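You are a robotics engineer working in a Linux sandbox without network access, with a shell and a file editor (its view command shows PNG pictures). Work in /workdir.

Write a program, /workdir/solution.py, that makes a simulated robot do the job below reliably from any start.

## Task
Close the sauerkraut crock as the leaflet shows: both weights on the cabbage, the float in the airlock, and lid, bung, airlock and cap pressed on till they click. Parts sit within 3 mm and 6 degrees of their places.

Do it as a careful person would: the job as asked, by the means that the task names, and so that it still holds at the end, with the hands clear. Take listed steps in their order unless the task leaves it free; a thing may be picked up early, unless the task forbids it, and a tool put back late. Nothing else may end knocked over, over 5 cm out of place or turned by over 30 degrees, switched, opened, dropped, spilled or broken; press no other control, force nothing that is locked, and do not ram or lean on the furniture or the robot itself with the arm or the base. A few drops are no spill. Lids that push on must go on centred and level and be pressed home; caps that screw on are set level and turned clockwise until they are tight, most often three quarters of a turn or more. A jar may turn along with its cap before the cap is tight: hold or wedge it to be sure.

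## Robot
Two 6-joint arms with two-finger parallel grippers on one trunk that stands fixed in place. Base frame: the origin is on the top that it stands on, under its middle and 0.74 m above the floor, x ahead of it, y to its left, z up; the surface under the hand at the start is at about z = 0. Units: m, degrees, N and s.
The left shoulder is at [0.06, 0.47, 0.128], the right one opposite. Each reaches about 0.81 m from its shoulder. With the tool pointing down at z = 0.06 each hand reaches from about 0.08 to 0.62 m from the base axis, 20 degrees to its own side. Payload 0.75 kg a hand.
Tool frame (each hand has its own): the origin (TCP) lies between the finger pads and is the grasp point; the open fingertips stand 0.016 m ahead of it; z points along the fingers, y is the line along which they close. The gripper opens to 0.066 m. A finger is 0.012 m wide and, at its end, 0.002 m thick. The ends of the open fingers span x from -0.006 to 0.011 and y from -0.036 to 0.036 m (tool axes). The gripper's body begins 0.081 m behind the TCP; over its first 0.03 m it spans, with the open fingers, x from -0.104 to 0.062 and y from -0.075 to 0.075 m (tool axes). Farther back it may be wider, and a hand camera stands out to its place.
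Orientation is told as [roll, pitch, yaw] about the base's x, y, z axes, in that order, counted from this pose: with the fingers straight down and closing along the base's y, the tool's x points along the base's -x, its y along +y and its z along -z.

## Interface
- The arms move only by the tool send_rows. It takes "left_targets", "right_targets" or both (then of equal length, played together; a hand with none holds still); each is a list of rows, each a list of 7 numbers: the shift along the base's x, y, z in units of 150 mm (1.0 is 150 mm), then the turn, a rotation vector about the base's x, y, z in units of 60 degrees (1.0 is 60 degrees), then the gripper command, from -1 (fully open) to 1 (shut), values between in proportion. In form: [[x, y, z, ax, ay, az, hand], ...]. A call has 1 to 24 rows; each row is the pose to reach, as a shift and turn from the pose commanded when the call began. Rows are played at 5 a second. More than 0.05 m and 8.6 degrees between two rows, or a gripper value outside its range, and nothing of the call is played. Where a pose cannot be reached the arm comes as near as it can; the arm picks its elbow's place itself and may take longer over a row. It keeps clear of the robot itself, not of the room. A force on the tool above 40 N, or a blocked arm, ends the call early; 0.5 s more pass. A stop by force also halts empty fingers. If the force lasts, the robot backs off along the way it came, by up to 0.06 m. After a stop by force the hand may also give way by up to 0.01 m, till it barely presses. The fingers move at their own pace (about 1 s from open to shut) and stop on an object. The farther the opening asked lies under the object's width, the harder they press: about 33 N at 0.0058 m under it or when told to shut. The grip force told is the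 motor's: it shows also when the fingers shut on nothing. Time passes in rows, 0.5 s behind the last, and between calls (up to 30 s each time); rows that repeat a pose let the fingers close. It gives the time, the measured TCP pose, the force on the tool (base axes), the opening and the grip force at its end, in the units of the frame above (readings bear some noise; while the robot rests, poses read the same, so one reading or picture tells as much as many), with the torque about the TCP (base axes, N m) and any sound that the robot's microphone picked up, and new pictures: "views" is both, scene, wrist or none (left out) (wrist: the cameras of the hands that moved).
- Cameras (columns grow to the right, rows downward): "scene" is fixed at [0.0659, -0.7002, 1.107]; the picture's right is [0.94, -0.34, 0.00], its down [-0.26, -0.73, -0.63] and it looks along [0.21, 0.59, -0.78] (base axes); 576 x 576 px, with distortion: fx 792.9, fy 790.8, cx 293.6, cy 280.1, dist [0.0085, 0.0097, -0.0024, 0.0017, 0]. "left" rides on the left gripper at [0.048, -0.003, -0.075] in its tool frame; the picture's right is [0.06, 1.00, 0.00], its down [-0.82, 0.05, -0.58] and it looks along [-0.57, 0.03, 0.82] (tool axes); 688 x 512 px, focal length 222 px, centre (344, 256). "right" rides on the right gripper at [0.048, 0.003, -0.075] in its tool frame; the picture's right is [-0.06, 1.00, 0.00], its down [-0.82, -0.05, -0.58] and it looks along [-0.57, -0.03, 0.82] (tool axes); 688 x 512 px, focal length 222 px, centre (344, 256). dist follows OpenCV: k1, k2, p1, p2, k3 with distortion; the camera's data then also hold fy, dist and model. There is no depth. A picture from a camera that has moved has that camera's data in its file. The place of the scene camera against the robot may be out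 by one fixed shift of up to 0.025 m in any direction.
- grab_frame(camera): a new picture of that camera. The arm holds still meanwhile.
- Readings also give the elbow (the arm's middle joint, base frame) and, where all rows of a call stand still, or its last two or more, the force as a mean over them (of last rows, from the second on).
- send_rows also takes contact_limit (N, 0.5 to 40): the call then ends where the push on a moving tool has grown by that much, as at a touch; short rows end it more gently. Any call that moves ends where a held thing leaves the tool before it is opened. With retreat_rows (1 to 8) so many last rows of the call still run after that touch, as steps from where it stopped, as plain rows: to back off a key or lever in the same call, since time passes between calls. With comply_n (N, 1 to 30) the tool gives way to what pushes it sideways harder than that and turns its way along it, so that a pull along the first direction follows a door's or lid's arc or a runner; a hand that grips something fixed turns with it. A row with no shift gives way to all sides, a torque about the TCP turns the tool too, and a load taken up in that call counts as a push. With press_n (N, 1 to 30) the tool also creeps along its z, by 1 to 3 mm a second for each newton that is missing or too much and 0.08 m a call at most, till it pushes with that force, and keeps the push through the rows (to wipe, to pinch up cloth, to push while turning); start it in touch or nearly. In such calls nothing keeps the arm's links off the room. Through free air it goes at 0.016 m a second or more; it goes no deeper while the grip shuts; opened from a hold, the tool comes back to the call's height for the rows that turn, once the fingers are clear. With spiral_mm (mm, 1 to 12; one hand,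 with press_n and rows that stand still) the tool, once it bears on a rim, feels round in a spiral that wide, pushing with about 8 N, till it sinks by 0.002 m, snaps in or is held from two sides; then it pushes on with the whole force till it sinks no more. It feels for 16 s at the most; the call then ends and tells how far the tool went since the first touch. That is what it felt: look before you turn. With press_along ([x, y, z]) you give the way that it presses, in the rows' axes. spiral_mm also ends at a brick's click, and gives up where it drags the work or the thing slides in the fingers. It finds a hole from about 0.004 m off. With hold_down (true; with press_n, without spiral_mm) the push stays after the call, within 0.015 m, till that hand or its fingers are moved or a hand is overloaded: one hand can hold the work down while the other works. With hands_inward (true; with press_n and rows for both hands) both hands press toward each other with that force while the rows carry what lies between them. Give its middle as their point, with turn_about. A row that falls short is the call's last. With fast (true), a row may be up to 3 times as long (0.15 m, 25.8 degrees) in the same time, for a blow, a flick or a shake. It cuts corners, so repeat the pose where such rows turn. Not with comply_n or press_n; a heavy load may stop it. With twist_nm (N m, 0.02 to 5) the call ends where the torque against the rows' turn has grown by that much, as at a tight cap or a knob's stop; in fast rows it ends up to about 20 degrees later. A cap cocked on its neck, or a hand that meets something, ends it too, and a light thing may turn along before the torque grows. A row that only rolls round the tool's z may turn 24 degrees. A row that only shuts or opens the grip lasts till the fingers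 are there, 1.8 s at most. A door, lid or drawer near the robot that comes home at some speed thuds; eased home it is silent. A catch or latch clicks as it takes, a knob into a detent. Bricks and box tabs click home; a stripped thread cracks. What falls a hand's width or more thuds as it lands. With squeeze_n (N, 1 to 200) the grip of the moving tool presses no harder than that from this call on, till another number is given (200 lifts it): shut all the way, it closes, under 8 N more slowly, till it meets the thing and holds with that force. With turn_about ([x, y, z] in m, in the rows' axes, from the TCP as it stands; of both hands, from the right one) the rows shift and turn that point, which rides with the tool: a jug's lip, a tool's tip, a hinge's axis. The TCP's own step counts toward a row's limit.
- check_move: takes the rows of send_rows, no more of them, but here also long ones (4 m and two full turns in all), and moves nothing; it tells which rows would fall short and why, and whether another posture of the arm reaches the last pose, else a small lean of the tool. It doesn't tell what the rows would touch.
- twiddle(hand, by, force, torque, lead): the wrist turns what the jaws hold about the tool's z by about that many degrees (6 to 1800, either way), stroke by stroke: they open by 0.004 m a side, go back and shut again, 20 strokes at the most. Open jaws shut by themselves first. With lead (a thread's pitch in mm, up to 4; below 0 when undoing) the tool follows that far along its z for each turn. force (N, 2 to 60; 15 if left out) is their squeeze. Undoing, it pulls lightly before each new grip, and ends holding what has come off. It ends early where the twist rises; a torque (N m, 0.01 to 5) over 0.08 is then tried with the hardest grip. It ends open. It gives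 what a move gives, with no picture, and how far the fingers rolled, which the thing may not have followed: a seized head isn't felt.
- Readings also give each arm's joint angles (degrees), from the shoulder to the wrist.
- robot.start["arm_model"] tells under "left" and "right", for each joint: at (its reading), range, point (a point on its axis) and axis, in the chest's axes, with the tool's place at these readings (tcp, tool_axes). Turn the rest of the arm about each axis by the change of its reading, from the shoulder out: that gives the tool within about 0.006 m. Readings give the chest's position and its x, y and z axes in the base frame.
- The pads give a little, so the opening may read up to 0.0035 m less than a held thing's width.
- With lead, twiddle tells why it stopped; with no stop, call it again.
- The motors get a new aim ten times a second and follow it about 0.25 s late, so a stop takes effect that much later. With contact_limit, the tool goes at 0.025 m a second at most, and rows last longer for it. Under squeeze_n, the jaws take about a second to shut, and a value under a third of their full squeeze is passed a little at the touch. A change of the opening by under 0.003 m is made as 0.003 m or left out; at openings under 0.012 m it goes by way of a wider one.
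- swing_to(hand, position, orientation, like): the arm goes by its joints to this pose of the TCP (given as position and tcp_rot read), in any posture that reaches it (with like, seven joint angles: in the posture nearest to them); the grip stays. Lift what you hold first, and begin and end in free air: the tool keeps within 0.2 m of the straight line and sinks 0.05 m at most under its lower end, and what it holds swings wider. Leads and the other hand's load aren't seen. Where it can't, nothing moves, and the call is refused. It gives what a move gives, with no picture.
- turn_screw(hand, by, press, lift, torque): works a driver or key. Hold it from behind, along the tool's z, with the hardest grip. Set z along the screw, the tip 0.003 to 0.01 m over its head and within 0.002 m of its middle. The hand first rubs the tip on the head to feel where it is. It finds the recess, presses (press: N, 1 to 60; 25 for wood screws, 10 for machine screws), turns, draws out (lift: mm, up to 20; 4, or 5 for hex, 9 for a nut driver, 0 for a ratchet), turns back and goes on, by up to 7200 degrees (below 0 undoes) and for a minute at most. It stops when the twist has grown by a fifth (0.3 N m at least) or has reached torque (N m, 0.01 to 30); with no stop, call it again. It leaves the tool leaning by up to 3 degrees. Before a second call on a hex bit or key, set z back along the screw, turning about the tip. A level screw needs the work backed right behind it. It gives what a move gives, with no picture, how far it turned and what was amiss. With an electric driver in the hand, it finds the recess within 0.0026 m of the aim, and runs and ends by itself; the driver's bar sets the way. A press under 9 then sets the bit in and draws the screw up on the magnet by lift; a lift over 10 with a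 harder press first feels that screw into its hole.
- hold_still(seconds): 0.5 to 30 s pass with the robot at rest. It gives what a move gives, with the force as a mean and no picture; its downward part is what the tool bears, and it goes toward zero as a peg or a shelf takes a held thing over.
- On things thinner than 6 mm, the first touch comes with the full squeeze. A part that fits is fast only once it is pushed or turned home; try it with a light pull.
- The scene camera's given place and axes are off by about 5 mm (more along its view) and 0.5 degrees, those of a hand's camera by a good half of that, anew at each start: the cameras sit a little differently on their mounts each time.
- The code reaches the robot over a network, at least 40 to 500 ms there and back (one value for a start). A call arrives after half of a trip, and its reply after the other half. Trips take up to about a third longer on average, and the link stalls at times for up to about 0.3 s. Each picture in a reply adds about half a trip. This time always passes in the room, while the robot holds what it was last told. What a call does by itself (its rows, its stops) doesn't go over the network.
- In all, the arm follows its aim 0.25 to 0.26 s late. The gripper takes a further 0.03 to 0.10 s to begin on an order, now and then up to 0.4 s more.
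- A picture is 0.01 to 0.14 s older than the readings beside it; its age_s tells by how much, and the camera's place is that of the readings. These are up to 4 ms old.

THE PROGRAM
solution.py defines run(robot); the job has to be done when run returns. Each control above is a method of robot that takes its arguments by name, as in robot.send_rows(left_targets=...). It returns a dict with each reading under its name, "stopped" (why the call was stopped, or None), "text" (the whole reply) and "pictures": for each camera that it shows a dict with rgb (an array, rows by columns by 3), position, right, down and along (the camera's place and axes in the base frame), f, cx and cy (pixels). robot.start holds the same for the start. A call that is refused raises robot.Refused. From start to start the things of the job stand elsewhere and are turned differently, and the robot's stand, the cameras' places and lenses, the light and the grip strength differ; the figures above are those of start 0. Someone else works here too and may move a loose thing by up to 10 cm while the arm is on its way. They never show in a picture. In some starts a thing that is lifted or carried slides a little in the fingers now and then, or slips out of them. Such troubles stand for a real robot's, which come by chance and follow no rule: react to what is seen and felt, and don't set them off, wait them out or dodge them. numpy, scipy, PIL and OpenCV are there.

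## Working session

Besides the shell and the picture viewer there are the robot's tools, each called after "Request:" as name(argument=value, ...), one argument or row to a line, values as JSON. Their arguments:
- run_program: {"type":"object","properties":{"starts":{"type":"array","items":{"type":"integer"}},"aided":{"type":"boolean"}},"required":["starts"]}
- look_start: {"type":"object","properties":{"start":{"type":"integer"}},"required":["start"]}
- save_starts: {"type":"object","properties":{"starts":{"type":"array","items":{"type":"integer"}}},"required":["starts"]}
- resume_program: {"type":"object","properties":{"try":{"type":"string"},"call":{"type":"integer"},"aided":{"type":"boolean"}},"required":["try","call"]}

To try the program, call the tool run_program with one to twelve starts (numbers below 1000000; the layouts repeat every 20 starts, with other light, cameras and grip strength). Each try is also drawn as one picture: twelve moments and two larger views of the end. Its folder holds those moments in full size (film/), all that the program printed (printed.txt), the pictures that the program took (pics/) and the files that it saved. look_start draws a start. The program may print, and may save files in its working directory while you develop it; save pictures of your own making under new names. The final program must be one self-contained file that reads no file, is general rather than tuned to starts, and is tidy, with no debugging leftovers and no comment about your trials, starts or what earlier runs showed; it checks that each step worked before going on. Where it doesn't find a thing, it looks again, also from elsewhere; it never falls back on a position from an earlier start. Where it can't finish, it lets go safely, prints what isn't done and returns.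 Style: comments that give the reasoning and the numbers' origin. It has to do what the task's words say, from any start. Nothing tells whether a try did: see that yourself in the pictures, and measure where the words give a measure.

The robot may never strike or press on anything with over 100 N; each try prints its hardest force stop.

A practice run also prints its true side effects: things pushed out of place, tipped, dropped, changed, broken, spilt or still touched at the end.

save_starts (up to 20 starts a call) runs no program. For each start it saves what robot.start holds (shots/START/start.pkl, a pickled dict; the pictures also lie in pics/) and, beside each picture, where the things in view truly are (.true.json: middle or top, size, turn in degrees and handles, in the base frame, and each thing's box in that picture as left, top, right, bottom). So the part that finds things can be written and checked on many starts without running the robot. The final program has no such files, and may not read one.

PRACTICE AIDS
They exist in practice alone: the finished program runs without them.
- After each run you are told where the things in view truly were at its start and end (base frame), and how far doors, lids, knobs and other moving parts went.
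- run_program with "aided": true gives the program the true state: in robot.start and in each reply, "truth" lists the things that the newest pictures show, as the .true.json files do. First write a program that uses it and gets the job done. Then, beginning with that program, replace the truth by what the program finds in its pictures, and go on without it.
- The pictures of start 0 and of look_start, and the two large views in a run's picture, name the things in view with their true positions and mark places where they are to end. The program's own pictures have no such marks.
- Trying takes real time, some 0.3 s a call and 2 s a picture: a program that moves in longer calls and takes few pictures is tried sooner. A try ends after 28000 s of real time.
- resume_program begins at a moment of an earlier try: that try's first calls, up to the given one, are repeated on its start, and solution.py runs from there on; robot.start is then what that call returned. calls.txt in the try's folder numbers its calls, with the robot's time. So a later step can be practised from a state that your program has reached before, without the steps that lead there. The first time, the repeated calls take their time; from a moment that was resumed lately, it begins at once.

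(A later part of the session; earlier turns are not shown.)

```bash
cd /workdir/dev; cat src/40_world.py
```

```text
# ---------------------------------------------------------------------------
# What is known of the room.  The readings are off by degrees, mostly through
# fixed zero errors of the joints, so these errors and the parts' places are
# solved for together, from all sightings at once.
# ---------------------------------------------------------------------------
# Spreads of an arm's unknowns: six joint zeros, the camera's seat, the shoulder's place.
ARM_SPREAD = np.r_[np.array([0.6, 0.6, 0.6, 3, 3, 3]) * DEG, [1.5 * MM] * 3, [0.4 * DEG] * 3, [2 * MM] * 3]
UNKNOWNS = {"left": np.arange(15), "right": np.arange(15, 30)}
# What that model leaves unexplained in a sighting.
SIGHTING_FLOOR = np.diag(np.repeat([0.3 * MM, 0.1 * DEG], 3) ** 2)
# How far a part may be from where it was found or put: (shifts, turns) along the base's axes.
FOUND = ((0.03, 0.03, 0.3 * MM), (0.2 * DEG, 0.2 * DEG, 20 * DEG))
NUDGED = ((4 * MM, 4 * MM, 0.3 * MM), (0.2 * DEG, 0.2 * DEG, 5 * DEG))
ASKEW = ((4 * MM, 4 * MM, 6 * MM), (6 * DEG, 6 * DEG, 6 * DEG))
# Share of a model's edge points that have to lie on edges of the picture.
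GOOD_SUPPORT = 0.6
CELL = 0.01
TABLE = np.moveaxis(np.mgrid[-0.1:0.9:CELL, -0.75:0.75:CELL, 0:1], 0, -1)[:, :, 0]
# The arms' stands reach this far to the sides; beyond them there may be a wall.
SIDE_ROOM = 0.585
LEVELS = np.arange(CELL / 2, 0.4, CELL)
# How much the table's shades vary with its grain and the light.
SHADE_SPREAD = np.array([0.03, 0.05, 0.4])


def convincing(result):
    return result is not None and result.seen > 12 and result.support > GOOD_SUPPORT


class Part:
    """A thing of the job, with the sightings of it since it last moved."""

    def __init__(self, shape, pose, spread):
        self.shape = shape
        self.restart(pose, spread)

    def restart(self, pose, spread):
        self.pose = self.anchor = pose
        self.level = spread is not ASKEW  # whether it is known to lie flat
        self.prior = belief(pose, shift(self.middle), *spread)
        self.sightings = []

    @property
    def middle(self):
        return carry(self.pose, self.shape.middle)


class World:
    def __init__(self):
        self.parts = []
        self.past = []  # earlier places of parts, whose sightings still calibrate the arms
        self.errors = np.zeros(30)
        self.covariance = np.diag(np.tile(ARM_SPREAD, 2) ** 2)
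        self.seat = dict(CAMERA_MOUNT)  # each camera against its own fingers
        self.seat_support = dict.fromkeys(SIDES, 0.0)
        self.tints = {side: [] for side in SIDES}
        self.cell_shades = []  # for each picture that went into the map
        self.bare = np.zeros(TABLE.shape[:2], bool)
        self.room = np.ones(self.bare.shape + LEVELS.shape)
        self.walls = -SIDE_ROOM, SIDE_ROOM

    def flange(self, side, q):
        errors = self.errors[UNKNOWNS[side]]
        return shift(errors[12:]) @ forward(side, q + errors[:6])

    def camera(self, side, q):
        return self.flange(side, q) @ from_twist(self.errors[UNKNOWNS[side]][6:12]) @ self.seat[side]

    def tool(self, side, q):
        """Where the fingers' frame truly is at these readings."""
        return self.camera(side, q) @ inv(self.seat[side])

    def joints(self, side, tool):
        """The readings at which the fingers' frame is at these poses, and the arm's span there."""
        errors = self.errors[UNKNOWNS[side]]
        q, span = inverse(side, shift(-errors[12:]) @ tool @ inv(from_twist(errors[6:12])), FULL_REACH - 0.02)
        return q - errors[:6], span

    def balls(self, side, q, gap):
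        return arm_balls(side, q + self.errors[UNKNOWNS[side]][:6], gap)

    def levers(self, side, q, pose):
        """How each of the arm's unknowns moves what it sees at this pose, in that pose's axes."""
        point, flange = pose[..., :3, 3], self.flange(side, q)
        axes = flange[..., :3, :3]
        swung = np.cross(axes, (point - flange[..., :3, 3])[..., None], axis=-2)
        joints = jacobian(side, q + self.errors[UNKNOWNS[side]][:6], point)
        shifts = np.concatenate([joints[..., :3, :], axes, swung, np.eye(3) + 0 * axes], -1)
        turns = np.concatenate([joints[..., 3:, :], 0 * axes, axes, 0 * axes], -1)
        back = np.swapaxes(pose[..., :3, :3], -1, -2)
        return np.concatenate([back @ shifts, back @ turns], -2)

    def solve(self):
        """Least squares over all sightings, with less and less weight on those that disagree."""
        parts = self.parts + self.past
        own = 30 + np.arange(6 * len(parts)).reshape(-1, 6)
        for tolerance in (1e5, 1e3, 100, 25, 25):
            normal = np.zeros((30 + own.size,) * 2)
            gradient = np.r_[self.errors / np.tile(ARM_SPREAD, 2) ** 2, np.zeros(own.size)]
            normal[:30, :30] = np.diag(np.tile(ARM_SPREAD, 2) ** -2)
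            for part, index in zip(parts, own):
                normal[np.ix_(index, index)] = part.prior
                gradient[index] = part.prior @ to_twist(inv(part.anchor) @ part.pose)
            for side in SIDES:
                records = [(index, part.pose, *sighting[1:]) for part, index in zip(parts, own)
                           for sighting in part.sightings if sighting[0] == side]
                if not records:
                    continue
                index, pose, q, seen, weight = map(np.array, zip(*records))
                miss = to_twist(inv(pose) @ self.camera(side, q) @ seen)
                weight = weight / (1 + np.einsum("ni,nij,nj->n", miss, weight, miss) / tolerance)[:, None, None]
                rows = np.zeros((len(miss), 6, len(gradient)))
                rows[:, :, UNKNOWNS[side]] = self.levers(side, q, pose)
                rows[np.arange(len(miss))[:, None], np.arange(6), index] = -1
                weighted = (weight @ rows).reshape(-1, len(gradient))
                normal += rows.reshape(weighted.shape).T @ weighted
                gradient += weighted.T @ miss.ravel()
            self.covariance = inv(normal)
            step = -self.covariance @ gradient
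            self.errors += step[:30]
            for part, index in zip(parts, own):
                part.pose = part.pose @ from_twist(step[index])

    def doubt(self, side, q, part):
        """Covariance of where the part should appear to this camera, in the part's axes."""
        index = np.r_[UNKNOWNS[side], 30 + 6 * self.parts.index(part) + np.arange(6)]
        rows = np.c_[self.levers(side, q, part.pose), -np.eye(6)]
        return rows @ self.covariance[np.ix_(index, index)] @ rows.T

    def add(self, part):
        self.parts.append(part)
        self.solve()
        return part

    def remove(self, part):
        """The part is in a hand now, or gone."""
        if len(part.sightings) > 1:
            self.past.append(copy.copy(part))
        self.parts.remove(part)
        self.solve()

    def move(self, part, pose, spread):
        self.remove(part)
        part.restart(pose, spread)
        self.add(part)

    def record(self, view, part, result):
        weight = np.linalg.solve(np.eye(6) + result.information @ SIGHTING_FLOOR, result.information)
        part.sightings.append((view.side, view.q, inv(view.pose) @ result.unbiased, weight))

    def aim(self, view):
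        view.pose, view.tool = self.camera(view.side, view.q), self.tool(view.side, view.q)
        if self.tints[view.side]:
            view.tint = np.median(self.tints[view.side], axis=0)

    def find_fingers(self, view):
        """Seat the camera against the open fingers; it may be off by up to 9 mm, most along its view."""
        self.aim(view)
        guesses = view.pose @ inv(CAMERA_MOUNT[view.side]) @ shift(
            np.array(list(itertools.product((-4, 0, 4), (-4, 0, 4), (-7, -2, 2, 7)))) * MM)
        results = [fit(view, Fingers(view.gap), guess, belief(guess, guess, 4 * MM, 0.3 * DEG), None, slide=8)
                   for guess in guesses]
        best = max(filter(None, results), key=lambda result: result.support, default=None)
        if best and best.support > max(0.8, self.seat_support[view.side]):
            self.seat[view.side], self.seat_support[view.side] = inv(best.pose) @ view.pose, best.support
        self.aim(view)

    def learn_tint(self, view):
        """The table's colour: the commonest one in the space that the arms work in."""
        pixels, depth = view.project(TABLE[20:65, 25:125].reshape(-1, 3))
        pixels = pixels[(depth > 0) & ~view.sample(view.masked, pixels, True)]
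        shades = view.shades()[0][tuple(np.rint(pixels).astype(int).T[::-1])]
        if len(shades) > 300:
            tint = np.median(shades, axis=0)
            for _ in range(4):
                tint = np.average(shades, 0, np.exp(-norm((shades - tint) / SHADE_SPREAD, axis=1) ** 2) + 1e-9)
            self.tints[view.side].append(tint)

    def things(self, view, but=None):
        """All that may hide a part in this view, as (shape, pose)."""
        return [(part.shape, part.pose) for part in self.parts if part is not but] + view.carried

    def track(self, view, part, spread=None):
        """Fit a part where it is believed to be, or within a further spread of that; None if it isn't there."""
        doubt = self.doubt(view.side, view.q, part) + 6 * SIGHTING_FLOOR
        if spread:
            doubt += inv(belief(part.pose, shift(part.middle), *spread))
        slide = 2.5 * np.sqrt(np.linalg.eigvalsh(doubt[:3, :3])[-1]) * view.focal / norm(part.middle - view.pose[:3, 3])
        # The float shows through the airlock's wall.
        others = view.carried if part.shape is FLOAT and part.middle[2] > RIM else self.things(view, but=part)
        near = fit(view, part.shape, part.pose, inv(doubt), others, 3)
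        far = fit(view, part.shape, part.pose, inv(doubt), others, min(slide, 25)) if slide > 5 else None
        # A shadow's border can pass for an edge, so a fit farther off has to be clearly better.
        if convincing(far) and not (convincing(near) and near.support > far.support - 0.05):
            return far
        return near if convincing(near) else None

    def update(self, view, parts):
        """Record those of the parts that show where they are believed to be, and return their fits."""
        results = {part: self.track(view, part) for part in parts}
        for part, result in results.items():
            if result:
                self.record(view, part, result)
        self.solve()
        self.aim(view)
        return results

    def check_stem(self, views, part):
        """But for its stem a lying airlock looks the same either way round.  Returns whether it had to be turned."""
        turned = end_for_end(part.pose, BARREL)
        wrong = sum(stem_evidence(view, turned) - stem_evidence(view, part.pose) for view in views) > 3
        if wrong:
            part.restart(turned, NUDGED)
            self.solve()
        return wrong

    def discover(self, views, shape, rests, askew=False):
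        """Places where these views show such a part, other than the known ones; the best attested first.

        Each is a list of (merit, view, Fit), again the best first."""
        finds = []
        for view in views:
            self.aim(view)
            tilt = np.sqrt(np.trace(self.covariance[np.ix_(*[UNKNOWNS[view.side][3:5]] * 2)]))
            slack = (0.012, 12 * DEG) if askew else (2 * MM + 0.2 * tilt, 0.5 * DEG + tilt)
            results = detect(view, shape, rests, self.things(view), slack)
            finds += [(merit, view, result) for merit, result in results]
        places = []
        for find in sorted(finds, key=lambda each: -each[0]):
            middle = carry(find[2].pose, shape.middle)
            if self.room_at(middle * [1, 1, 0]) < -shape.radius - CELL:
                continue  # a picture on the leaflet, say
            if any(part.shape.distance(carry(inv(part.pose), middle)) < -3 * MM
                   or (part.shape is shape and norm(part.middle - middle) < 0.025) for part in self.parts):
                continue
            for place in places:
                if norm(carry(place[0][2].pose, shape.middle) - middle) < 0.02 + 0.4 * shape.radius:
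                    place.append(find)
                    break
            else:
                places.append([find])
        # A merit of 2 is a perfect match; look-alikes get about 1.3.
        return sorted(places, key=lambda place: -sum(max(merit - 1.3, 0.01) ** 2 for merit, _, _ in place))

    def map_table(self, views):
        """Work out the room over the table, from how often each of its cells shows the table's colour."""
        for view in views:
            self.aim(view)
            pixels, depth = view.project(TABLE)
            covered = view.masked.copy()
            for shape, pose in self.things(view):
                covered |= view.silhouette(shape.pieces, pose)
            covered = cv2.dilate(covered.astype(np.uint8), np.ones((9, 9))) > 0
            self.cell_shades.append(view.sample(cv2.blur(view.shades()[0], (3, 3)), pixels, 0) - view.tint)
            self.cell_shades[-1][(depth < 0.05) | view.sample(covered, pixels, True)] = np.nan
        shades = np.ma.masked_invalid(self.cell_shades)
        low, high = np.array(COLOURS["table"]).T
        share = ((shades > low) & (shades < high)).all(-1).mean(0).filled(np.nan)
        # Clear glass makes the table behind it a little greener and darker.
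        red, green, light = np.moveaxis(np.ma.median(shades, axis=0).filled(0), -1, 0)
        glass = ndimage.binary_opening((green - red > 0.045) & (light < -0.2), np.ones((3, 3)))
        self.bare = (share > 0.3) & ~glass
        self.find_walls(shades)
        taken = ndimage.binary_opening((share <= 0.3) | glass, np.ones((2, 2)))
        patches = ndimage.label(taken)[0]
        # A tall thing hides much table behind it, so a small patch is a low thing (3 cm), or a part that
        # was found later.  A large one rises from there as steeply as the leaflet, and a jar is 17 cm high.
        large = taken & (np.bincount(patches.ravel())[patches] > 100)
        large = ndimage.minimum_filter(ndimage.maximum_filter(large, 5), 5)
        for part in self.parts:
            under = patches[norm(TABLE - part.middle * [1, 1, 0], axis=-1) < CELL]
            taken &= large | ~np.isin(patches, under)
        heights = np.maximum(0.03 * (taken | large) + 2 * CELL * ndimage.distance_transform_edt(large), 0.17 * glass)
        solid = LEVELS < heights[..., None]
        if solid.any():
            outside, inside = (ndimage.distance_transform_edt(each) - 0.5 for each in (~solid, solid))
            self.room = np.where(solid, -inside, outside) * CELL

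    def find_walls(self, shades):
        """A wall may have the table's colour, so one is assumed at each of the table's side edges.

        Such an edge shows as a step in the shades that all views agree on, all along the table."""
        steps = np.ma.median((shades[:, 30:65, 2:] - shades[:, 30:65, :-2]) / SHADE_SPREAD, axis=(0, 1))
        steps, places = norm(steps.filled(0), axis=1), TABLE[0, 1:-1, 1]
        edges = [out * places[np.argmax(steps * (out * places > SIDE_ROOM - 0.03))] for out in (-1, 1)]
        self.walls = np.maximum(edges, SIDE_ROOM) * [-1, 1]

    def room_at(self, points):
        """How far points are from the things that are no parts of the job."""
        index = np.moveaxis((points - TABLE[0, 0] - Z * LEVELS[0]) / CELL, -1, 0)
        return ndimage.map_coordinates(self.room, index.reshape(3, -1), order=1, mode="nearest").reshape(index.shape[1:])
```

```bash
cd /workdir/dev; cat src/50_arm.py src/60_plan.py
```

```text
# ---------------------------------------------------------------------------
# Moving.
# ---------------------------------------------------------------------------
class Setback(Exception):
    """A step went wrong in a way that another attempt may mend."""


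# The longest row: a little under the interface's 0.05 m and 8.6 degrees.
ROW = np.array([0.042, 7.2 * DEG])
ROW_UNITS = np.repeat([0.15, 60 * DEG], 3)
# N m for each radian that a joint is held back from its aim, from the torque readings under a push.
STIFFNESS = np.array([60, 230, 250, 22, 80, 12])
# How far each joint sags for each metre of lever at the hand's middle: by the arm's own
# weight, and with a weight or the lid in the fingers.  At long reach that comes to 2 or 3 cm.
SAG, LOADED_SAG = np.array([[0, 2.6, 1.5, 7, 3, 0], [0, 3.2, 2.1, 12, 6, 0]]) * DEG
FULL_SQUEEZE = 200  # the interface's number for no limit
FORCE_STOP = 40  # N at which the robot ends a call
# What counts as the same miss in a fine move: sideways, in height, in tilt and in turn.
FINE = np.array([0.3 * MM, 0.3 * MM, MM, DEG, DEG, 0.5 * DEG])


def dead_band(q):
    """How far friction lets each joint rest behind its aim: half the motion lost when it turns back.

    The shoulder's grows with its load, that is with the wrist's reach.  The wrist joints run freely."""
    reach = norm(links("left", q)[3][..., :2, 3] - SHOULDER["left"][:2], axis=-1)
    return (np.array([0.26, 0.05, 0.45, 0, 0, 0]) + 1.45 * reach[..., None] * np.eye(6)[1]) * DEG


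def length_of(twist):
    """How far a twist shifts, and how far it turns."""
    return np.stack([norm(twist[..., :3], axis=-1), norm(twist[..., 3:], axis=-1)], -1)


def densely(path, step):
    """Joint angles along straight legs through the path, at most a step apart."""
    legs = [np.linspace(start, end, 2 + int(abs(end - start).max() / step))[1:] for start, end in zip(path, path[1:])]
    return np.vstack([path[0], *legs])


class Arm:
    def __init__(self, robot, world, side):
        self.robot, self.world, self.side = robot, world, side
        self.offsets = []  # of the camera's reading from the tool's, which has a small fixed error
        self.read(robot.start)
        self.load = None  # the part in the fingers
        self.width = 0.0  # how wide it is between them
        self.in_hand = None  # its pose in the tool frame
        self.aim = self.q + self.sag(self.q)  # the joint angles that the motors are aiming at
        self.lead = np.zeros(6)  # how far friction keeps them behind that, by the way that they last moved
        self.grip = -1.0
        self.clicks = 0

    def read(self, reply):
        turned = Rotation.from_euler("xyz", reply[self.side + "_tcp_rot"], degrees=True).as_matrix()
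        self.reading = axes_pose(turned, reply[self.side + "_position"]) @ TOOL_DOWN
        offset = np.median(self.offsets, axis=0) if self.offsets else np.zeros(6)
        self.q = inverse(self.side, nudged(self.reading, offset))[0]
        self.gap = reply[self.side + "_finger_gap"]
        self.force = np.array(reply[self.side + "_force"])

    @property
    def tool(self):
        return self.world.tool(self.side, self.q)

    def sag(self, q):
        middle = (forward(self.side, q) @ shift(-Z * HAND_LENGTH / 2))[..., :3, 3]
        heavy = self.load and self.load.shape in (WEIGHT, LID)
        return jacobian(self.side, q, middle)[..., 2, :] * (LOADED_SAG if heavy else SAG)

    def send(self, aims, **options):
        """Play joint aims as rows.  Returns why the robot stopped early, if it did."""
        for first in range(0, len(aims), 24):
            batch = np.array(aims[first:first + 24])
            rows = between(forward(self.side, self.aim), forward(self.side, batch)) / ROW_UNITS
            rows = np.c_[rows, np.full(len(rows), self.grip)]
            try:
                reply = self.robot.send_rows(**{self.side + "_targets": rows.tolist()}, views="none", **options)
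            except self.robot.Refused as refusal:
                raise Setback(f"a move of the {self.side} arm was refused: {refusal}") from refusal
            self.read(reply)
            self.clicks += "snap" in reply["text"] or "click" in reply["text"]
            for aim, band in zip(batch, dead_band(batch)):
                self.aim, self.lead = aim, np.clip(self.lead + aim - self.aim, -band, band)
            # After a stop, or a row that fell short, the robot counts from where the tool is.
            if reply["stopped"] or "out of reach" in reply["text"]:
                self.aim, self.lead = self.q, np.zeros(6)
                return reply["stopped"] or "out of reach"
        return None

    def off_walls(self, path):
        """The path with the upper arm leant back no farther than the walls allow; the forearm keeps its slope."""
        sideways = np.sin(path[:, 0])
        room = abs(np.where(sideways > 0, *self.world.walls) - SHOULDER[self.side][1]) - ELBOW_BACK[1]
        limit = np.arcsin(room / np.maximum(ELBOW_BACK[0] * abs(sideways), room))
        return path + np.outer(np.maximum(-limit - path[:, 1], 0), [0, 1, -1, 0, 0, 0])

    def follow(self, path, pace=1.0, rest=1):
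        """Move through free air along a path of joint angles, easing in and out, at this share of the top speed."""
        path = self.off_walls(densely([self.q, *path], 0.25 * DEG))
        leads = [self.lead]
        for step, band in zip(np.diff(path, axis=0), dead_band(path[1:])):
            leads.append(np.clip(leads[-1] + 5 * step, -band, band))
        aims = np.vstack([self.aim, (path + leads + self.sag(path))[1:]])
        poses = forward(self.side, aims)
        progress = np.r_[0, np.cumsum((length_of(between(poses[:-1], poses[1:])) / ROW).max(1) + 1e-9)]
        share = np.linspace(0, 1, 2 + int(1.5 * progress[-1] / pace))[1:]
        marks = np.r_[3 * share**2 - 2 * share**3, np.ones(rest)] * progress[-1]
        stopped = self.send(np.stack([np.interp(marks, progress, joint) for joint in aims.T], 1))
        if stopped and "blocked" in stopped:
            # A few degrees back along the way take the arm off what it has met.
            self.send(aims[abs(path - self.q).max(1).argmin()::-8][:4])
        if stopped:
            raise Setback(f"the {self.side} arm was stopped: {stopped}")
        # Counting from where the arm has got to keeps the errors of these estimates from adding up.
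        self.aim = self.q + self.lead + self.sag(self.q)

    def glide(self, tool, pace=0.3):
        """Move straight to a pose through free air; it lands within some millimetres."""
        step = between(self.tool, tool)
        shares = np.linspace(0, 1, 2 + int((length_of(step) / [0.01, 3 * DEG]).max()))[1:]
        path = self.world.joints(self.side, nudged(self.tool, np.outer(shares, step)))[0]
        self.follow(np.clip(path, Q_LOW - 5 * DEG, Q_HIGH + 3 * DEG), pace)

    def rise(self, height):
        self.glide(raised(self.tool, height))

    def levers(self, spot):
        return jacobian(self.side, self.q + self.world.errors[UNKNOWNS[self.side]][:6], carry(self.tool, spot))

    def lower(self, tool, spot, within=MM, step=7 * MM):
        """Come down to a pose in short steps, with a spot of the tool frame kept right over its place.

        The three big joints stick by millimetres whenever they turn back, so each keeps to its way
        unless it is far out, and the wrist mends the rest.  It ends early where the hand stops
        following, at about 10 N.  Returns how high the spot still is."""
        stalls, behind = 0, 0.0
        for _ in range(8 + int(length_of(between(self.tool, tool))[0] / step)):
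            miss = between(self.tool @ shift(spot), tool @ shift(spot))
            height, aside, levers = -miss[2], norm(miss[:2]), self.levers(spot)
            if (aside < within and height < MM) or (stalls > 1 and behind > min(9 * MM, 2 * height)):
                break
            way = np.linalg.solve(levers, miss)
            far = abs(way) > (0.3 if height > 9 * MM else 0.9) * DEG
            lead = np.sign(np.where(far | (self.lead == 0), way, self.lead)) * dead_band(self.q)
            # Less than the whole rest is asked for, since a joint that breaks loose adds to it.
            drop = min(step, height if height < 3 * MM else 0.7 * height)
            if aside > within + 0.2 * height or (lead * self.lead < 0).any():
                drop = min(drop, 0.2 * height)
            wanted = np.r_[0.8 * miss[:2], -drop, 0.5 * miss[3:]]
            change = lsq_linear(np.vstack([levers / FINE[:, None], np.eye(6) / (4 * DEG)]), np.r_[wanted / FINE, 0 * FINE],
                                (np.where(lead > 0, 0, -4 * DEG), np.where(lead < 0, 0, 4 * DEG))).x
            if self.send([self.aim + change + lead - self.lead] * 3):
                break
            asked, sunk = -levers[2] @ change, height + between(self.tool @ shift(spot), tool @ shift(spot))[2]
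            behind = max(0, behind + asked - sunk)
            stalls = stalls + 1 if sunk < 0.3 * asked or asked < 0.5 * MM < behind else 0
        return -between(self.tool @ shift(spot), tool @ shift(spot))[2]

    def press(self, spot, travel, shove=False):
        """Push straight down at a spot, harder and harder, until something clicks.  Returns whether it did.

        Each joint's aim runs ahead by just what makes it bear its share, so the hand neither
        tips nor pushes sideways.  The push ends if the spot sinks by more than this travel.
        The force reading includes friction, so the robot's stop can come too soon for a stiff
        fit; a shove adds the last 15 N in a single row, which the stop is too slow to prevent."""
        clicks, start, height = self.clicks, self.aim, carry(self.tool, spot)[2]
        down = np.linalg.solve(self.levers(spot), -np.eye(6)[2])
        per_newton = -self.levers(spot)[2] / STIFFNESS
        stopped, sunk = None, 0.0
        for force in np.arange(5, 60, 4):
            aim = start + sunk * down + force * per_newton
            stopped = self.send([(self.aim + aim) / 2, aim, aim])
            sunk = np.clip(height - carry(self.tool, spot)[2], sunk, sunk + 6 * MM)
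            if stopped or self.clicks > clicks or sunk > travel:
                break
            if norm(self.force) > FORCE_STOP - 6:
                stopped = self.send([aim + 15 * per_newton] * 3) if shove else None
                break
        if not stopped:
            self.send(np.linspace(self.aim, start + sunk * down, 7)[1:])
        return self.clicks > clicks

    def set_gap(self, gap, squeeze=FULL_SQUEEZE):
        """Open or shut the fingers to this gap; at 0 they grip with the squeeze given."""
        self.grip = float(np.clip(1 - 2 * gap / OPEN_GAP, -1, 1))
        self.send([self.aim] * 5, squeeze_n=squeeze)


# ---------------------------------------------------------------------------
# Planning: which hand takes a part how, and by which way it gets there.
# ---------------------------------------------------------------------------
# The spot on the pads that bears on a part, and how far the pads' corners reach beyond it.
PAD = FINGER_MIDDLE + Z * 0.012
PAD_AHEAD, PAD_ASIDE = FINGER_TIP - PAD[2], 5.5 * MM
SPINS = turn(2, np.arange(-180, 180, 10) * DEG)
HOVER = 0.05
RELEASE = 0.01  # how much wider than the part the fingers open to let it go
# The mast between the arms, as (x, y, z, radius).
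MAST = np.array([(-0.2 * z, 0, z, 0.05) for z in np.arange(0, 0.5, 0.04)])
FINGER_BALLS, HAND_BALLS = 12, len(hand_balls(0))

# A way to hold a part: the width that is gripped, the gap to come with, the squeeze in N, and
# the tool's poses in the part's frame.
Hold = namedtuple("Hold", "width opening squeeze grasps")
Plan = namedtuple("Plan", "cost part arm hold grasp goal")


def spins_of(shape):
    return SPINS if shape.round else np.eye(4)[None]


def across(shape, lowest):
    """Grasps at every lean about the line on which the fingers close, with their tips down to this height."""
    leans = (np.arange(-50, 51, 10) if shape in (WEIGHT, LID) else np.arange(-180, 180, 7.5)) * DEG
    corner = PAD_AHEAD * abs(np.cos(leans)) + PAD_ASIDE * abs(np.sin(leans))
    # Taken from below, a part stands on its top, and the tips have to stay off the table.
    heights = np.minimum(lowest + corner, np.where(abs(leans) > np.pi / 2, shape.height - 3 * MM - corner, np.inf))
    poses = aimed(np.outer(heights, Z) + shape.middle * Y, 0, leans) @ shift(-PAD)
    if shape.round:
        return poses
    return np.vstack([poses, shift(shape.middle) @ turn(2, np.pi) @ shift(-shape.middle) @ poses])


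# The fingertips stay 2 to 3 mm above what lies below them.  The rubber and
# the thin plastic are held lightly, so that they keep their shape.
HOLDS = {shape: Hold(width * MM, opening * MM, squeeze, across(shape, lowest * MM))
         for shape, width, opening, squeeze, lowest in [
             (WEIGHT, 12, 27, FULL_SQUEEZE, 17.5), (LID, 46, 66, FULL_SQUEEZE, 22.5), (BUNG, 36, 60, 9, 18),
             (CUP, 37, 54, 14, 46), (FLOAT, 23, 50, 12, 26), (CAP, 44, 66, 14, 3)]}
# An airlock that lies crosswise at the end of the arm's reach can still be
# fetched by the two ends of its barrel, with the fingertips just short of the stem.
BY_ENDS = Hold(55 * MM, OPEN_GAP, 14,
               shift(BARREL) @ turn(0, [np.pi / 2, -np.pi / 2]) @ shift(-PAD - Z * (7 * MM + PAD_AHEAD)))


class Planner:
    def __init__(self, world, arms):
        self.world, self.arms = world, arms
        self.shunned = []  # tool poses at which something went wrong

    def other(self, arm):
        return self.arms[1 - self.arms.index(arm)]

    def parked(self, arm):
        """Out at the arm's own side, high enough to be over everything, looking across the table."""
        out = np.sign(SHOULDER[arm.side][1])
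        return self.world.joints(arm.side, aimed([0.32, out * 0.45, 0.29], -out * 70 * DEG, 0))[0]

    def room_for(self, points, but=()):
        """Distance from points to the table and to all that stands on it."""
        room = np.minimum(points[..., 2], self.world.room_at(points))
        for part in self.world.parts:
            if part not in but:
                room = np.minimum(room, part.shape.distance(carry(inv(part.pose), points)))
        return room

    def clearance(self, arm, q, gap, other_q, but=()):
        """The least room around the arm.  All but the fingers' ends count as 5 mm thicker."""
        centres, radii = self.world.balls(arm.side, q, gap)
        radii = radii + 5 * MM * (np.arange(len(radii)) >= FINGER_BALLS)
        room = np.minimum(centres[..., 1] - self.world.walls[0], self.world.walls[1] - centres[..., 1]) + 5 * MM
        room[..., :HAND_BALLS] = np.minimum(room[..., :HAND_BALLS], self.room_for(centres[..., :HAND_BALLS, :], but))
        others, sizes = self.world.balls(self.other(arm).side, other_q, OPEN_GAP)
        for centre, size in zip(np.vstack([others[FINGER_BALLS:], MAST[:, :3]]), np.r_[sizes[FINGER_BALLS:], MAST[:, 3]]):
            room = np.minimum(room, norm(centres - centre, axis=-1) - size)
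        return (room - radii).min(-1)

    def effort(self, arm, tools, gap, but=()):
        """How awkward it is to come down to these tool poses; infinite where it can't be done."""
        q, span = self.world.joints(arm.side, np.stack([tools, raised(tools, HOVER)]))
        spare = np.minimum(q - Q_LOW, Q_HIGH - q).min((0, -1))
        stretch = FULL_REACH - span.max(0)
        # Jaws that aren't level would meet a lying part one before the other.
        askew, lean = tools[..., 2, 1], lean_of(tools @ TOOL_DOWN)
        possible = (spare > 0) & (stretch > 0.01) & (abs(askew) < 0.36) & (lean < 100 * DEG)
        room = np.full(possible.shape, -1.0)
        room[possible] = self.clearance(arm, q[:, possible], gap, self.parked(self.other(arm)), but).min(0)
        # The forearm's roll is the softest joint, so the tool should lean in the arm's plane.
        cost = (0.02 / np.maximum(stretch, 0.01) + np.exp(-spare / (5 * DEG)) + 3 * np.sin(q[0, ..., 3]) ** 2
                + 0.05 * q[0, ..., 5] ** 2 + lean**2 + 200 * askew**2 + 3 * np.exp(-np.maximum(room, 0) / 0.004))
        for tool in self.shunned:
            near = norm(tools[..., :3, 3] - tool[:3, 3], axis=-1) < 0.08
            cost = cost + 2 * near * np.exp(-norm(tools[..., :3, :3] - tool[:3, :3], axis=(-2, -1)) ** 2 / 0.4)
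        return np.where(room > 0, cost, np.inf)

    def efforts(self, part, pose, hold, gap):
        """The effort for each arm, each turn about a round part's axis and each grasp, with the part at a pose."""
        tools = pose @ spins_of(part.shape)[:, None] @ hold.grasps
        return np.array([self.effort(arm, tools, gap, [part]) for arm in self.arms])

    def plans(self, part, hold, goals):
        """For each goal, the best plan to take the part there."""
        taking, plans = self.efforts(part, part.pose, hold, hold.opening), []
        for goal in goals:
            costs = taking.min(1) + self.efforts(part, goal, hold, hold.width + RELEASE).min(1)
            arm, grasp = np.unravel_index(costs.argmin(), costs.shape)
            spin = spins_of(part.shape)[taking[arm, :, grasp].argmin()]
            plans.append(Plan(costs.min(), part, self.arms[arm], hold, spin @ hold.grasps[grasp], goal))
        return plans

    def spare_places(self, part):
        """Poses in which the part could be laid on bare table, with room for the fingers around it."""
        spots = TABLE[::7, ::7][self.world.bare[::7, ::7]]
        spots = spots[(spots[:, 0] > 0.15) & (spots[:, 0] < 0.55) & (abs(spots[:, 1]) < 0.45)]
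        room = self.world.room_at(spots)
        for other in self.world.parts:
            if other is not part:
                room = np.minimum(room, norm((spots - other.middle)[:, :2], axis=1) - other.shape.radius)
        spots = spots[np.argsort(-room)[:max(3, np.count_nonzero(room > max(part.shape.radius, 0.04) + 0.04))]][:24]
        # A part that has tipped over may take several moves to right; none of them tips it further.
        usual, *fallen = RESTS[part.shape]
        rests = [usual] + [rest for rest in fallen if lean_of(rest) < lean_of(part.pose) + 45 * DEG]
        return np.array([shift(spot) @ spin @ rest for rest in rests for spot in spots
                         for spin in (SPINS[::4] if lies(rest) or not part.shape.round else SPINS[:1])])

    def relay(self, part, goals):
        """The plan to lay the part where it is best taken anew, for one of the goals; its cost is that of both ways."""
        usual, places, plans = HOLDS[part.shape], self.spare_places(part), []

        def efforts(poses, hold, gap):
            return np.array([self.efforts(part, pose, hold, gap).min(1) for pose in poses])

        stopping = efforts(places, usual, usual.opening)
        onwards = (stopping + efforts(goals, usual, usual.width + RELEASE).min(0)).min((1, 2))
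        for hold in [usual, BY_ENDS] if part.shape is CUP and lies(part.pose) else [usual]:
            # The usual hold is the surer one.
            laying = stopping if hold is usual else efforts(places, hold, hold.opening) + 5
            costs = (efforts([part.pose], hold, hold.opening) + laying).min((1, 2)) + onwards
            plans.append(self.plans(part, hold, [places[costs.argmin()]])[0]._replace(cost=costs.min()))
        return min(plans, key=lambda plan: plan.cost)

    def route(self, arm, end):
        """Joint angles for a way up, across and down: the lowest with room to spare."""
        ends = np.array([arm.q, end])
        tools = self.world.tool(arm.side, ends)
        far = norm(tools[0, :3, 3] - tools[1, :3, 3]) > 0.08
        best = None
        for height in ([] if far else [0.0]) + [0.17, 0.21, 0.25, 0.29, 0.33]:
            tops = shift(np.outer(np.maximum(height - tools[:, 2, 3], 0), Z)) @ tools
            path = [ends[0], *np.clip(self.world.joints(arm.side, tops)[0], Q_LOW, Q_HIGH), ends[1]]
            q = arm.off_walls(densely(path, 2 * DEG))
            room = self.clearance(arm, q, arm.gap, self.other(arm).q)
            along = self.world.tool(arm.side, q)
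            if arm.load:
                outline = carry(along @ arm.in_hand, np.vstack(arm.load.shape.pieces)[::3])
                room = np.minimum(room, self.room_for(outline).min(-1))
            # Near its ends the way can't have more room than they have.
            gone = norm(along[:, None, :3, 3] - tools[:, :3, 3], axis=-1)
            shortfall = (np.minimum(0.04 if arm.load else 0.03, (room[[0, -1]] + 0.25 * gone).min(1)) - room).max()
            if best is None or shortfall < best[0] - 2 * MM:
                best = shortfall, room.min(), path
            if shortfall < 3 * MM:
                break
        return best[2][1:]
```

```bash
cd /workdir/dev; sed -n 1,290p src/70_job.py
```

```text
# ---------------------------------------------------------------------------
# The job.
# ---------------------------------------------------------------------------
# The leaflet's order.  For each part: the height of the mouth that it goes into, and the heights of
# its lower end when the fingers let go and when it is in place.  They follow from the parts' sizes.
# The fingers don't fit into the airlock, so they let the float go with their tips 2 mm over its rim.
# For a part that has to click, push is the gap and the height at which the fingertips can press on it:
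# beside the lid's collar, around the bung's hole, just inside the airlock's rim, on top of the cap.
Step = namedtuple("Step", "shape mouth release seat push")
STEPS = [Step(shape, *np.multiply(heights, MM), push and tuple(np.multiply(push, MM))) for shape, heights, push in [
    (WEIGHT, (135, 98, 98), None), (WEIGHT, (135, 98, 98), None), (LID, (135, 127, 127), (66, 147)),
    (BUNG, (163, 149, 149), (22, 175)), (CUP, (175, 153, 153), (18, 222)), (FLOAT, (230, 206, 189), None),
    (CAP, (230, 217, 217), (12, 233))]]
LID_STEP, LID_TOP, TUBE_TOP = STEPS[2], 147 * MM, 222 * MM
# Where to try, along and across the camera's view, if a part catches on an edge.  The
# fits have 1 to 1.5 mm of play, and a picture tells the distance least well.
PROBES = np.array([(0, 0), (2.2, 0), (-2.2, 0), (0, 2.2), (0, -2.2)]) * MM
# Poses of the left hand for a look round, as (x, y, z, heading, lean); the right hand's
# are their mirror images.  They cover the table and turn every wrist joint.
SURVEY = [(0.27, 0.21, 0.28, -15, 12), (0.38, 0.2, 0.27, -125, 0), (0.22, 0.1, 0.28, 35, -10),
          (0.36, 0.22, 0.27, 110, 8), (0.34, 0.3, 0.28, -95, 20)]
CLEAR_HEIGHT = 0.28  # with the TCP this high the fingers are over the closed crock
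# A plan that costs more than this has the arm at a limit or the hand close to something.
AWKWARD = 10
# How many moves a step may take, and how often the same setback may come.
ATTEMPTS, REPEATS = 24, 5


class Missing(Setback):
    """A part isn't where it was."""

    def __init__(self, part):
        super().__init__(f"the {part.shape.name} isn't where it was")
        self.part = part


class Job:
    def __init__(self, robot):
        self.robot = robot
        self.world = World()
        self.arms = [Arm(robot, self.world, side) for side in SIDES]
        self.planner = Planner(self.world, self.arms)
        self.crock = Part(CROCK, shift(0.35 * X), FOUND)  # its shape grows by all that has clicked onto it
        self.fitted = []  # the parts of the steps that are done
        self.last_seen = {}  # where to begin looking for a shape that is missing
        self.view = None  # the latest
        self.chosen = None  # the pose that the part in hand was taken for
        self.setback = None  # the last one, until the hands are clear of it

    # -- looking ------------------------------------------------------------

    def view_of(self, arm, picture):
        view = View(arm.side, picture, arm.gap)
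        arm.q = view.q
        arm.offsets.append(between(arm.reading, view.read_tool))
        if self.world.seat_support[arm.side] < 0.95 and arm.grip == -1 and not arm.load:
            self.world.find_fingers(view)
        self.world.aim(view)
        other = self.planner.other(arm)
        view.mask_robot(*self.world.balls(other.side, other.q, other.gap))
        view.carried = [(each.load.shape, each.tool @ each.in_hand) for each in self.arms if each.load]
        self.view = view
        return view

    def picture(self, arm):
        return self.view_of(arm, self.robot.grab_frame(camera=arm.side)["pictures"][arm.side])

    def pictures_from(self, arm, poses):
        """A picture from each pose, or from a little above it where something tall is in the way."""
        views = []
        for pose in poses:
            tools = shift(np.outer(np.arange(0.03 if arm.load else 0, 0.1, 0.01), Z)) @ pose
            q = np.clip(self.world.joints(arm.side, tools)[0], Q_LOW, Q_HIGH)
            room = self.planner.clearance(arm, q, arm.gap, self.planner.parked(self.planner.other(arm)))
            free = (room > 5 * MM) & (self.planner.room_for(tools[:, :3, 3]) > HOVER)
            if free.any():
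                self.go_to(arm, tools[free.argmax()])
                views.append(self.picture(arm))
        return views

    def look_round(self, arm):
        """Pictures of the whole table; the arm ends parked."""
        out = np.sign(SHOULDER[arm.side][1])
        views = self.pictures_from(arm, [aimed([x, out * y, z], out * heading * DEG, lean * DEG)
                                         for x, y, z, heading, lean in SURVEY])
        self.park(arm)
        return views + [self.picture(arm)]

    def look_over(self, arm, place):
        """Pictures of a place and its surroundings, with the fingers hiding a different side in each."""
        way = (place - SHOULDER[arm.side])[:2]
        position = np.r_[SHOULDER[arm.side][:2] + way * np.clip(norm(way), 0.3, 0.42) / norm(way), 0.28]
        pose = aimed(position, np.arctan2(way[1], way[0]), np.clip(2 * (norm(way) - 0.4), 0, 0.5))
        return self.pictures_from(arm, pose @ turn(2, np.array([-50, 50]) * DEG))

    def survey(self):
        """Find the parts, calibrate both arms on them and map the rest of the table."""
        world = self.world
        views = [self.view_of(arm, self.robot.start["pictures"][arm.side]) for arm in self.arms]
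        for arm in self.arms:
            self.park(arm)
        for arm in self.arms:
            views += self.look_round(arm)
        for view in views:
            world.learn_tint(view)
        # The big parts come first: with the arms calibrated on them the small ones are told more surely.
        for shape in (CROCK, LID, WEIGHT, WEIGHT, CAP, BUNG, FLOAT, CUP):
            for place in world.discover(views, shape, RESTS[shape][:1])[:1]:
                part = world.add(Part(shape, levelled(shape, place[0][2].pose, RESTS[shape]), FOUND))
                for _, view, result in place if shape in (CROCK, LID) else place[:1]:
                    world.record(view, part, result)
                world.solve()
                if shape is CUP:
                    world.check_stem(views, part)
        # Now that all is known roughly, each sighting is made again from a close guess.
        for view in views:
            world.aim(view)
            for part in world.parts:
                part.sightings = [sighting for sighting in part.sightings if sighting[1] is not view.q]
            world.update(view, world.parts)
        world.map_table(views)
        self.crock = next((part for part in world.parts if part.shape is CROCK), self.crock)

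    def search(self, shape, rests, last):
        """Find a part afresh: around the pose in which it was last seen, then all over the table.

        It may rest in one of the given ways or, after a fall, askew on something else."""
        world, views, near = self.world, [], last[:3, 3]
        arms = sorted(self.arms, key=lambda arm: norm(near - SHOULDER[arm.side]) + bool(arm.load))
        for thorough, arm in itertools.product((False, True), arms):
            views += self.look_round(arm) if thorough else self.look_over(arm, near)
            finds = [(place[0][0] - 0.1 * askew, askew, place[0][2].pose) for askew in (False, True)
                     for place in world.discover(views, shape, rests, askew)[:1]]
            # It may also be just where it was, and have been hidden or badly lit.
            stayed = [fit(view, shape, last, belief(last, shift(near), *NUDGED), world.things(view), 4) for view in views]
            finds += [(1 + result.support, False, result.pose) for result in filter(convincing, stayed)]
            merit, askew, pose = max(finds, key=lambda find: find[0], default=(0, False, None))
            # A doubtful match will do only when the whole table has shown nothing better.
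            if merit > (1.5 if thorough and arm is arms[1] else 1.7):
                part = world.add(Part(shape, pose, ASKEW) if askew else Part(shape, levelled(shape, pose, rests), FOUND))
                if shape is CUP and lies(part.pose):
                    world.check_stem(views, part)
                for view in views:
                    world.aim(view)
                    world.update(view, [part])
                # A look-alike or a picture of the part doesn't stay in place from one view to the next.
                if len(part.sightings) > 1:
                    world.map_table(views)
                    return part
                world.remove(part)
        raise Setback(f"the {shape.name} is nowhere to be seen")

    def find_crock(self):
        """Once the lid is on, the crock is known by that."""
        shape, height = (LID, LID_STEP.seat) if len(self.fitted) > 2 else (CROCK, 0.0)
        found = self.search(shape, [raised(RESTS[shape][0], height)], self.on_axis(height))
        self.world.remove(found)
        self.relocate(self.world.add(self.crock), found.pose)

    def relocate(self, part, pose):
        """Believe a part to be at a new pose.  What lies in the crock goes with it."""
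        if not part.level:
            return self.world.move(part, pose, ASKEW)
        pose = levelled(part.shape, pose, [part.anchor])
        if part is self.crock:
            for inside in set(self.fitted) & set(self.world.parts):
                self.relocate(inside, shift((pose - part.pose)[:3, 3]) @ inside.pose)
        self.world.move(part, pose, NUDGED)

    def refit_load(self, arm, view):
        """See how the part lies in the fingers now: it may have slid down or swung between the pads."""
        if arm.gap < arm.width / 2:
            raise Setback(f"the {arm.load.shape.name} slipped out of the fingers")
        shape, held, pad = arm.load.shape, view.tool @ arm.in_hand, view.tool @ shift(PAD)
        best = fit(view, shape, held, belief(held, pad, 0.3 * MM, 0.15 * DEG), [], 3)
        # Some other pose nearly always fits a little better, so a slide has to be clearly more likely.
        merit = best.support + 0.15 if best else 0
        for sunk, swung in itertools.product((0, 3, 7, 12), (0, -8, 8)) if merit < 1 else []:
            guess = raised(pad @ turn(1, swung * DEG) @ inv(pad) @ held, -sunk * MM)
            prior = belief(guess, pad, np.array([2, 1, 2]) * MM, np.array([1, 3, 2]) * DEG)
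            result = fit(view, shape, guess, prior, [], 12)
            if result and result.support - 0.003 * (sunk + abs(swung)) > merit:
                best, merit = result, result.support - 0.003 * (sunk + abs(swung))
        if not best or best.support < 0.4:
            raise Setback(f"the {shape.name} doesn't show in the fingers")
        arm.in_hand = inv(view.tool) @ best.pose
        view.carried = [(shape, best.pose)]
        return best

    def look(self, arm, *wanted):
        """Take a picture and bring everything in it up to date.  The wanted parts have to show."""
        world, view = self.world, self.picture(arm)
        if arm.load:
            self.refit_load(arm, view)
        for part in wanted:
            here, nearby = world.track(view, part), world.track(view, part, NUDGED if part.level else ASKEW)
            if nearby and nearby.support > (here.support + 0.08 if here else 0):
                self.relocate(part, nearby.pose)
        results = world.update(view, world.parts)
        for part in wanted:
            if not results[part]:
                raise Missing(part)
        return view

    # -- moving -------------------------------------------------------------

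    def travel(self, arm, q):
        try:
            arm.follow(self.planner.route(arm, q), pace=0.8 if arm.load else 1.0, rest=2)
        except Setback:
            self.planner.shunned.append(self.world.tool(arm.side, q))
            raise

    def go_to(self, arm, tool):
        self.park(self.planner.other(arm))
        self.travel(arm, np.clip(self.world.joints(arm.side, tool)[0], Q_LOW, Q_HIGH))

    def away(self, arm):
        return abs(arm.q - self.planner.parked(arm)).max() > 6 * DEG

    def park(self, arm):
        if self.away(arm):
            self.travel(arm, self.planner.parked(arm))

    # -- handling -----------------------------------------------------------

    def take(self, plan):
        arm, part, hold = plan.arm, plan.part, plan.hold
        arm.set_gap(hold.opening)
        self.go_to(arm, raised(part.pose @ plan.grasp, HOVER))
        view = self.look(arm, part)
        if part.shape is CUP and lies(part.pose) and self.world.check_stem([view], part):
            raise Setback("the airlock lies the other way round")
        arm.glide(raised(part.pose @ plan.grasp, 0.6 * HOVER))
        self.look(arm, part)
        if arm.lower(part.pose @ plan.grasp, PAD, step=9 * MM) > 3 * MM:
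            raise Setback(f"the fingers met something beside the {part.shape.name}")
        arm.set_gap(0, hold.squeeze)
        if not 0.65 * hold.width < arm.gap < hold.width + 5 * MM:
            raise Missing(part)
        # The pads draw the part to their middle, but it still stands on its floor.
        view = self.picture(arm)
        drawn = self.world.track(view, part, NUDGED if part.level else ASKEW)
        arm.load, arm.width, arm.in_hand = part, hold.width, inv(view.tool) @ (drawn.pose if drawn else part.pose)
        self.world.remove(part)
        arm.rise(HOVER)

    def best_goal(self, arm, goals, drop=6 * MM):
        """Of these poses for the load, and their turns about its axis, the one that the arm reaches best.

        A part that is held lower down than planned has to be let go higher up, by this drop at the most."""
        goals = (np.asarray(goals)[:, None] @ spins_of(arm.load.shape)).reshape(-1, 4, 4)
        for lift in np.arange(0, drop + MM, 2 * MM):
            costs = self.planner.effort(arm, raised(goals, lift) @ inv(arm.in_hand), arm.gap + RELEASE)
            if np.isfinite(costs.min()):
                return raised(goals[costs.argmin()], lift)
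        return None

    def let_go(self, arm):
        """Open the fingers a little, rise clear of the part, and open them wide."""
        arm.load = None
        arm.set_gap(arm.width + RELEASE)
        arm.rise(0.045)
        arm.set_gap(OPEN_GAP)

    def leave(self, arm, pose, spread):
        """Let the load go, and see that it has come to rest at about this pose."""
        part = arm.load
        part.restart(pose, spread)
        self.world.add(part)
        self.let_go(arm)
        self.look(arm, part)

    def set_aside(self, arm, places):
        shape, goal = arm.load.shape, self.best_goal(arm, places)
        if goal is None:
            raise Setback(f"there is no place to lay the {shape.name} down")
        self.go_to(arm, raised(goal, 0.03) @ inv(arm.in_hand))
        self.look(arm)
        if arm.lower(goal @ inv(arm.in_hand), carry(arm.in_hand, shape.middle), within=4 * MM, step=9 * MM) > 5 * MM:
            raise Setback(f"the {shape.name} met something on its way down to the table")
        self.leave(arm, levelled(shape, arm.tool @ arm.in_hand, RESTS[shape]), NUDGED)

    # -- the leaflet's steps --------------------------------------------------

    def on_axis(self, height):
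        return shift(carry(self.crock.pose, Z * height))
```

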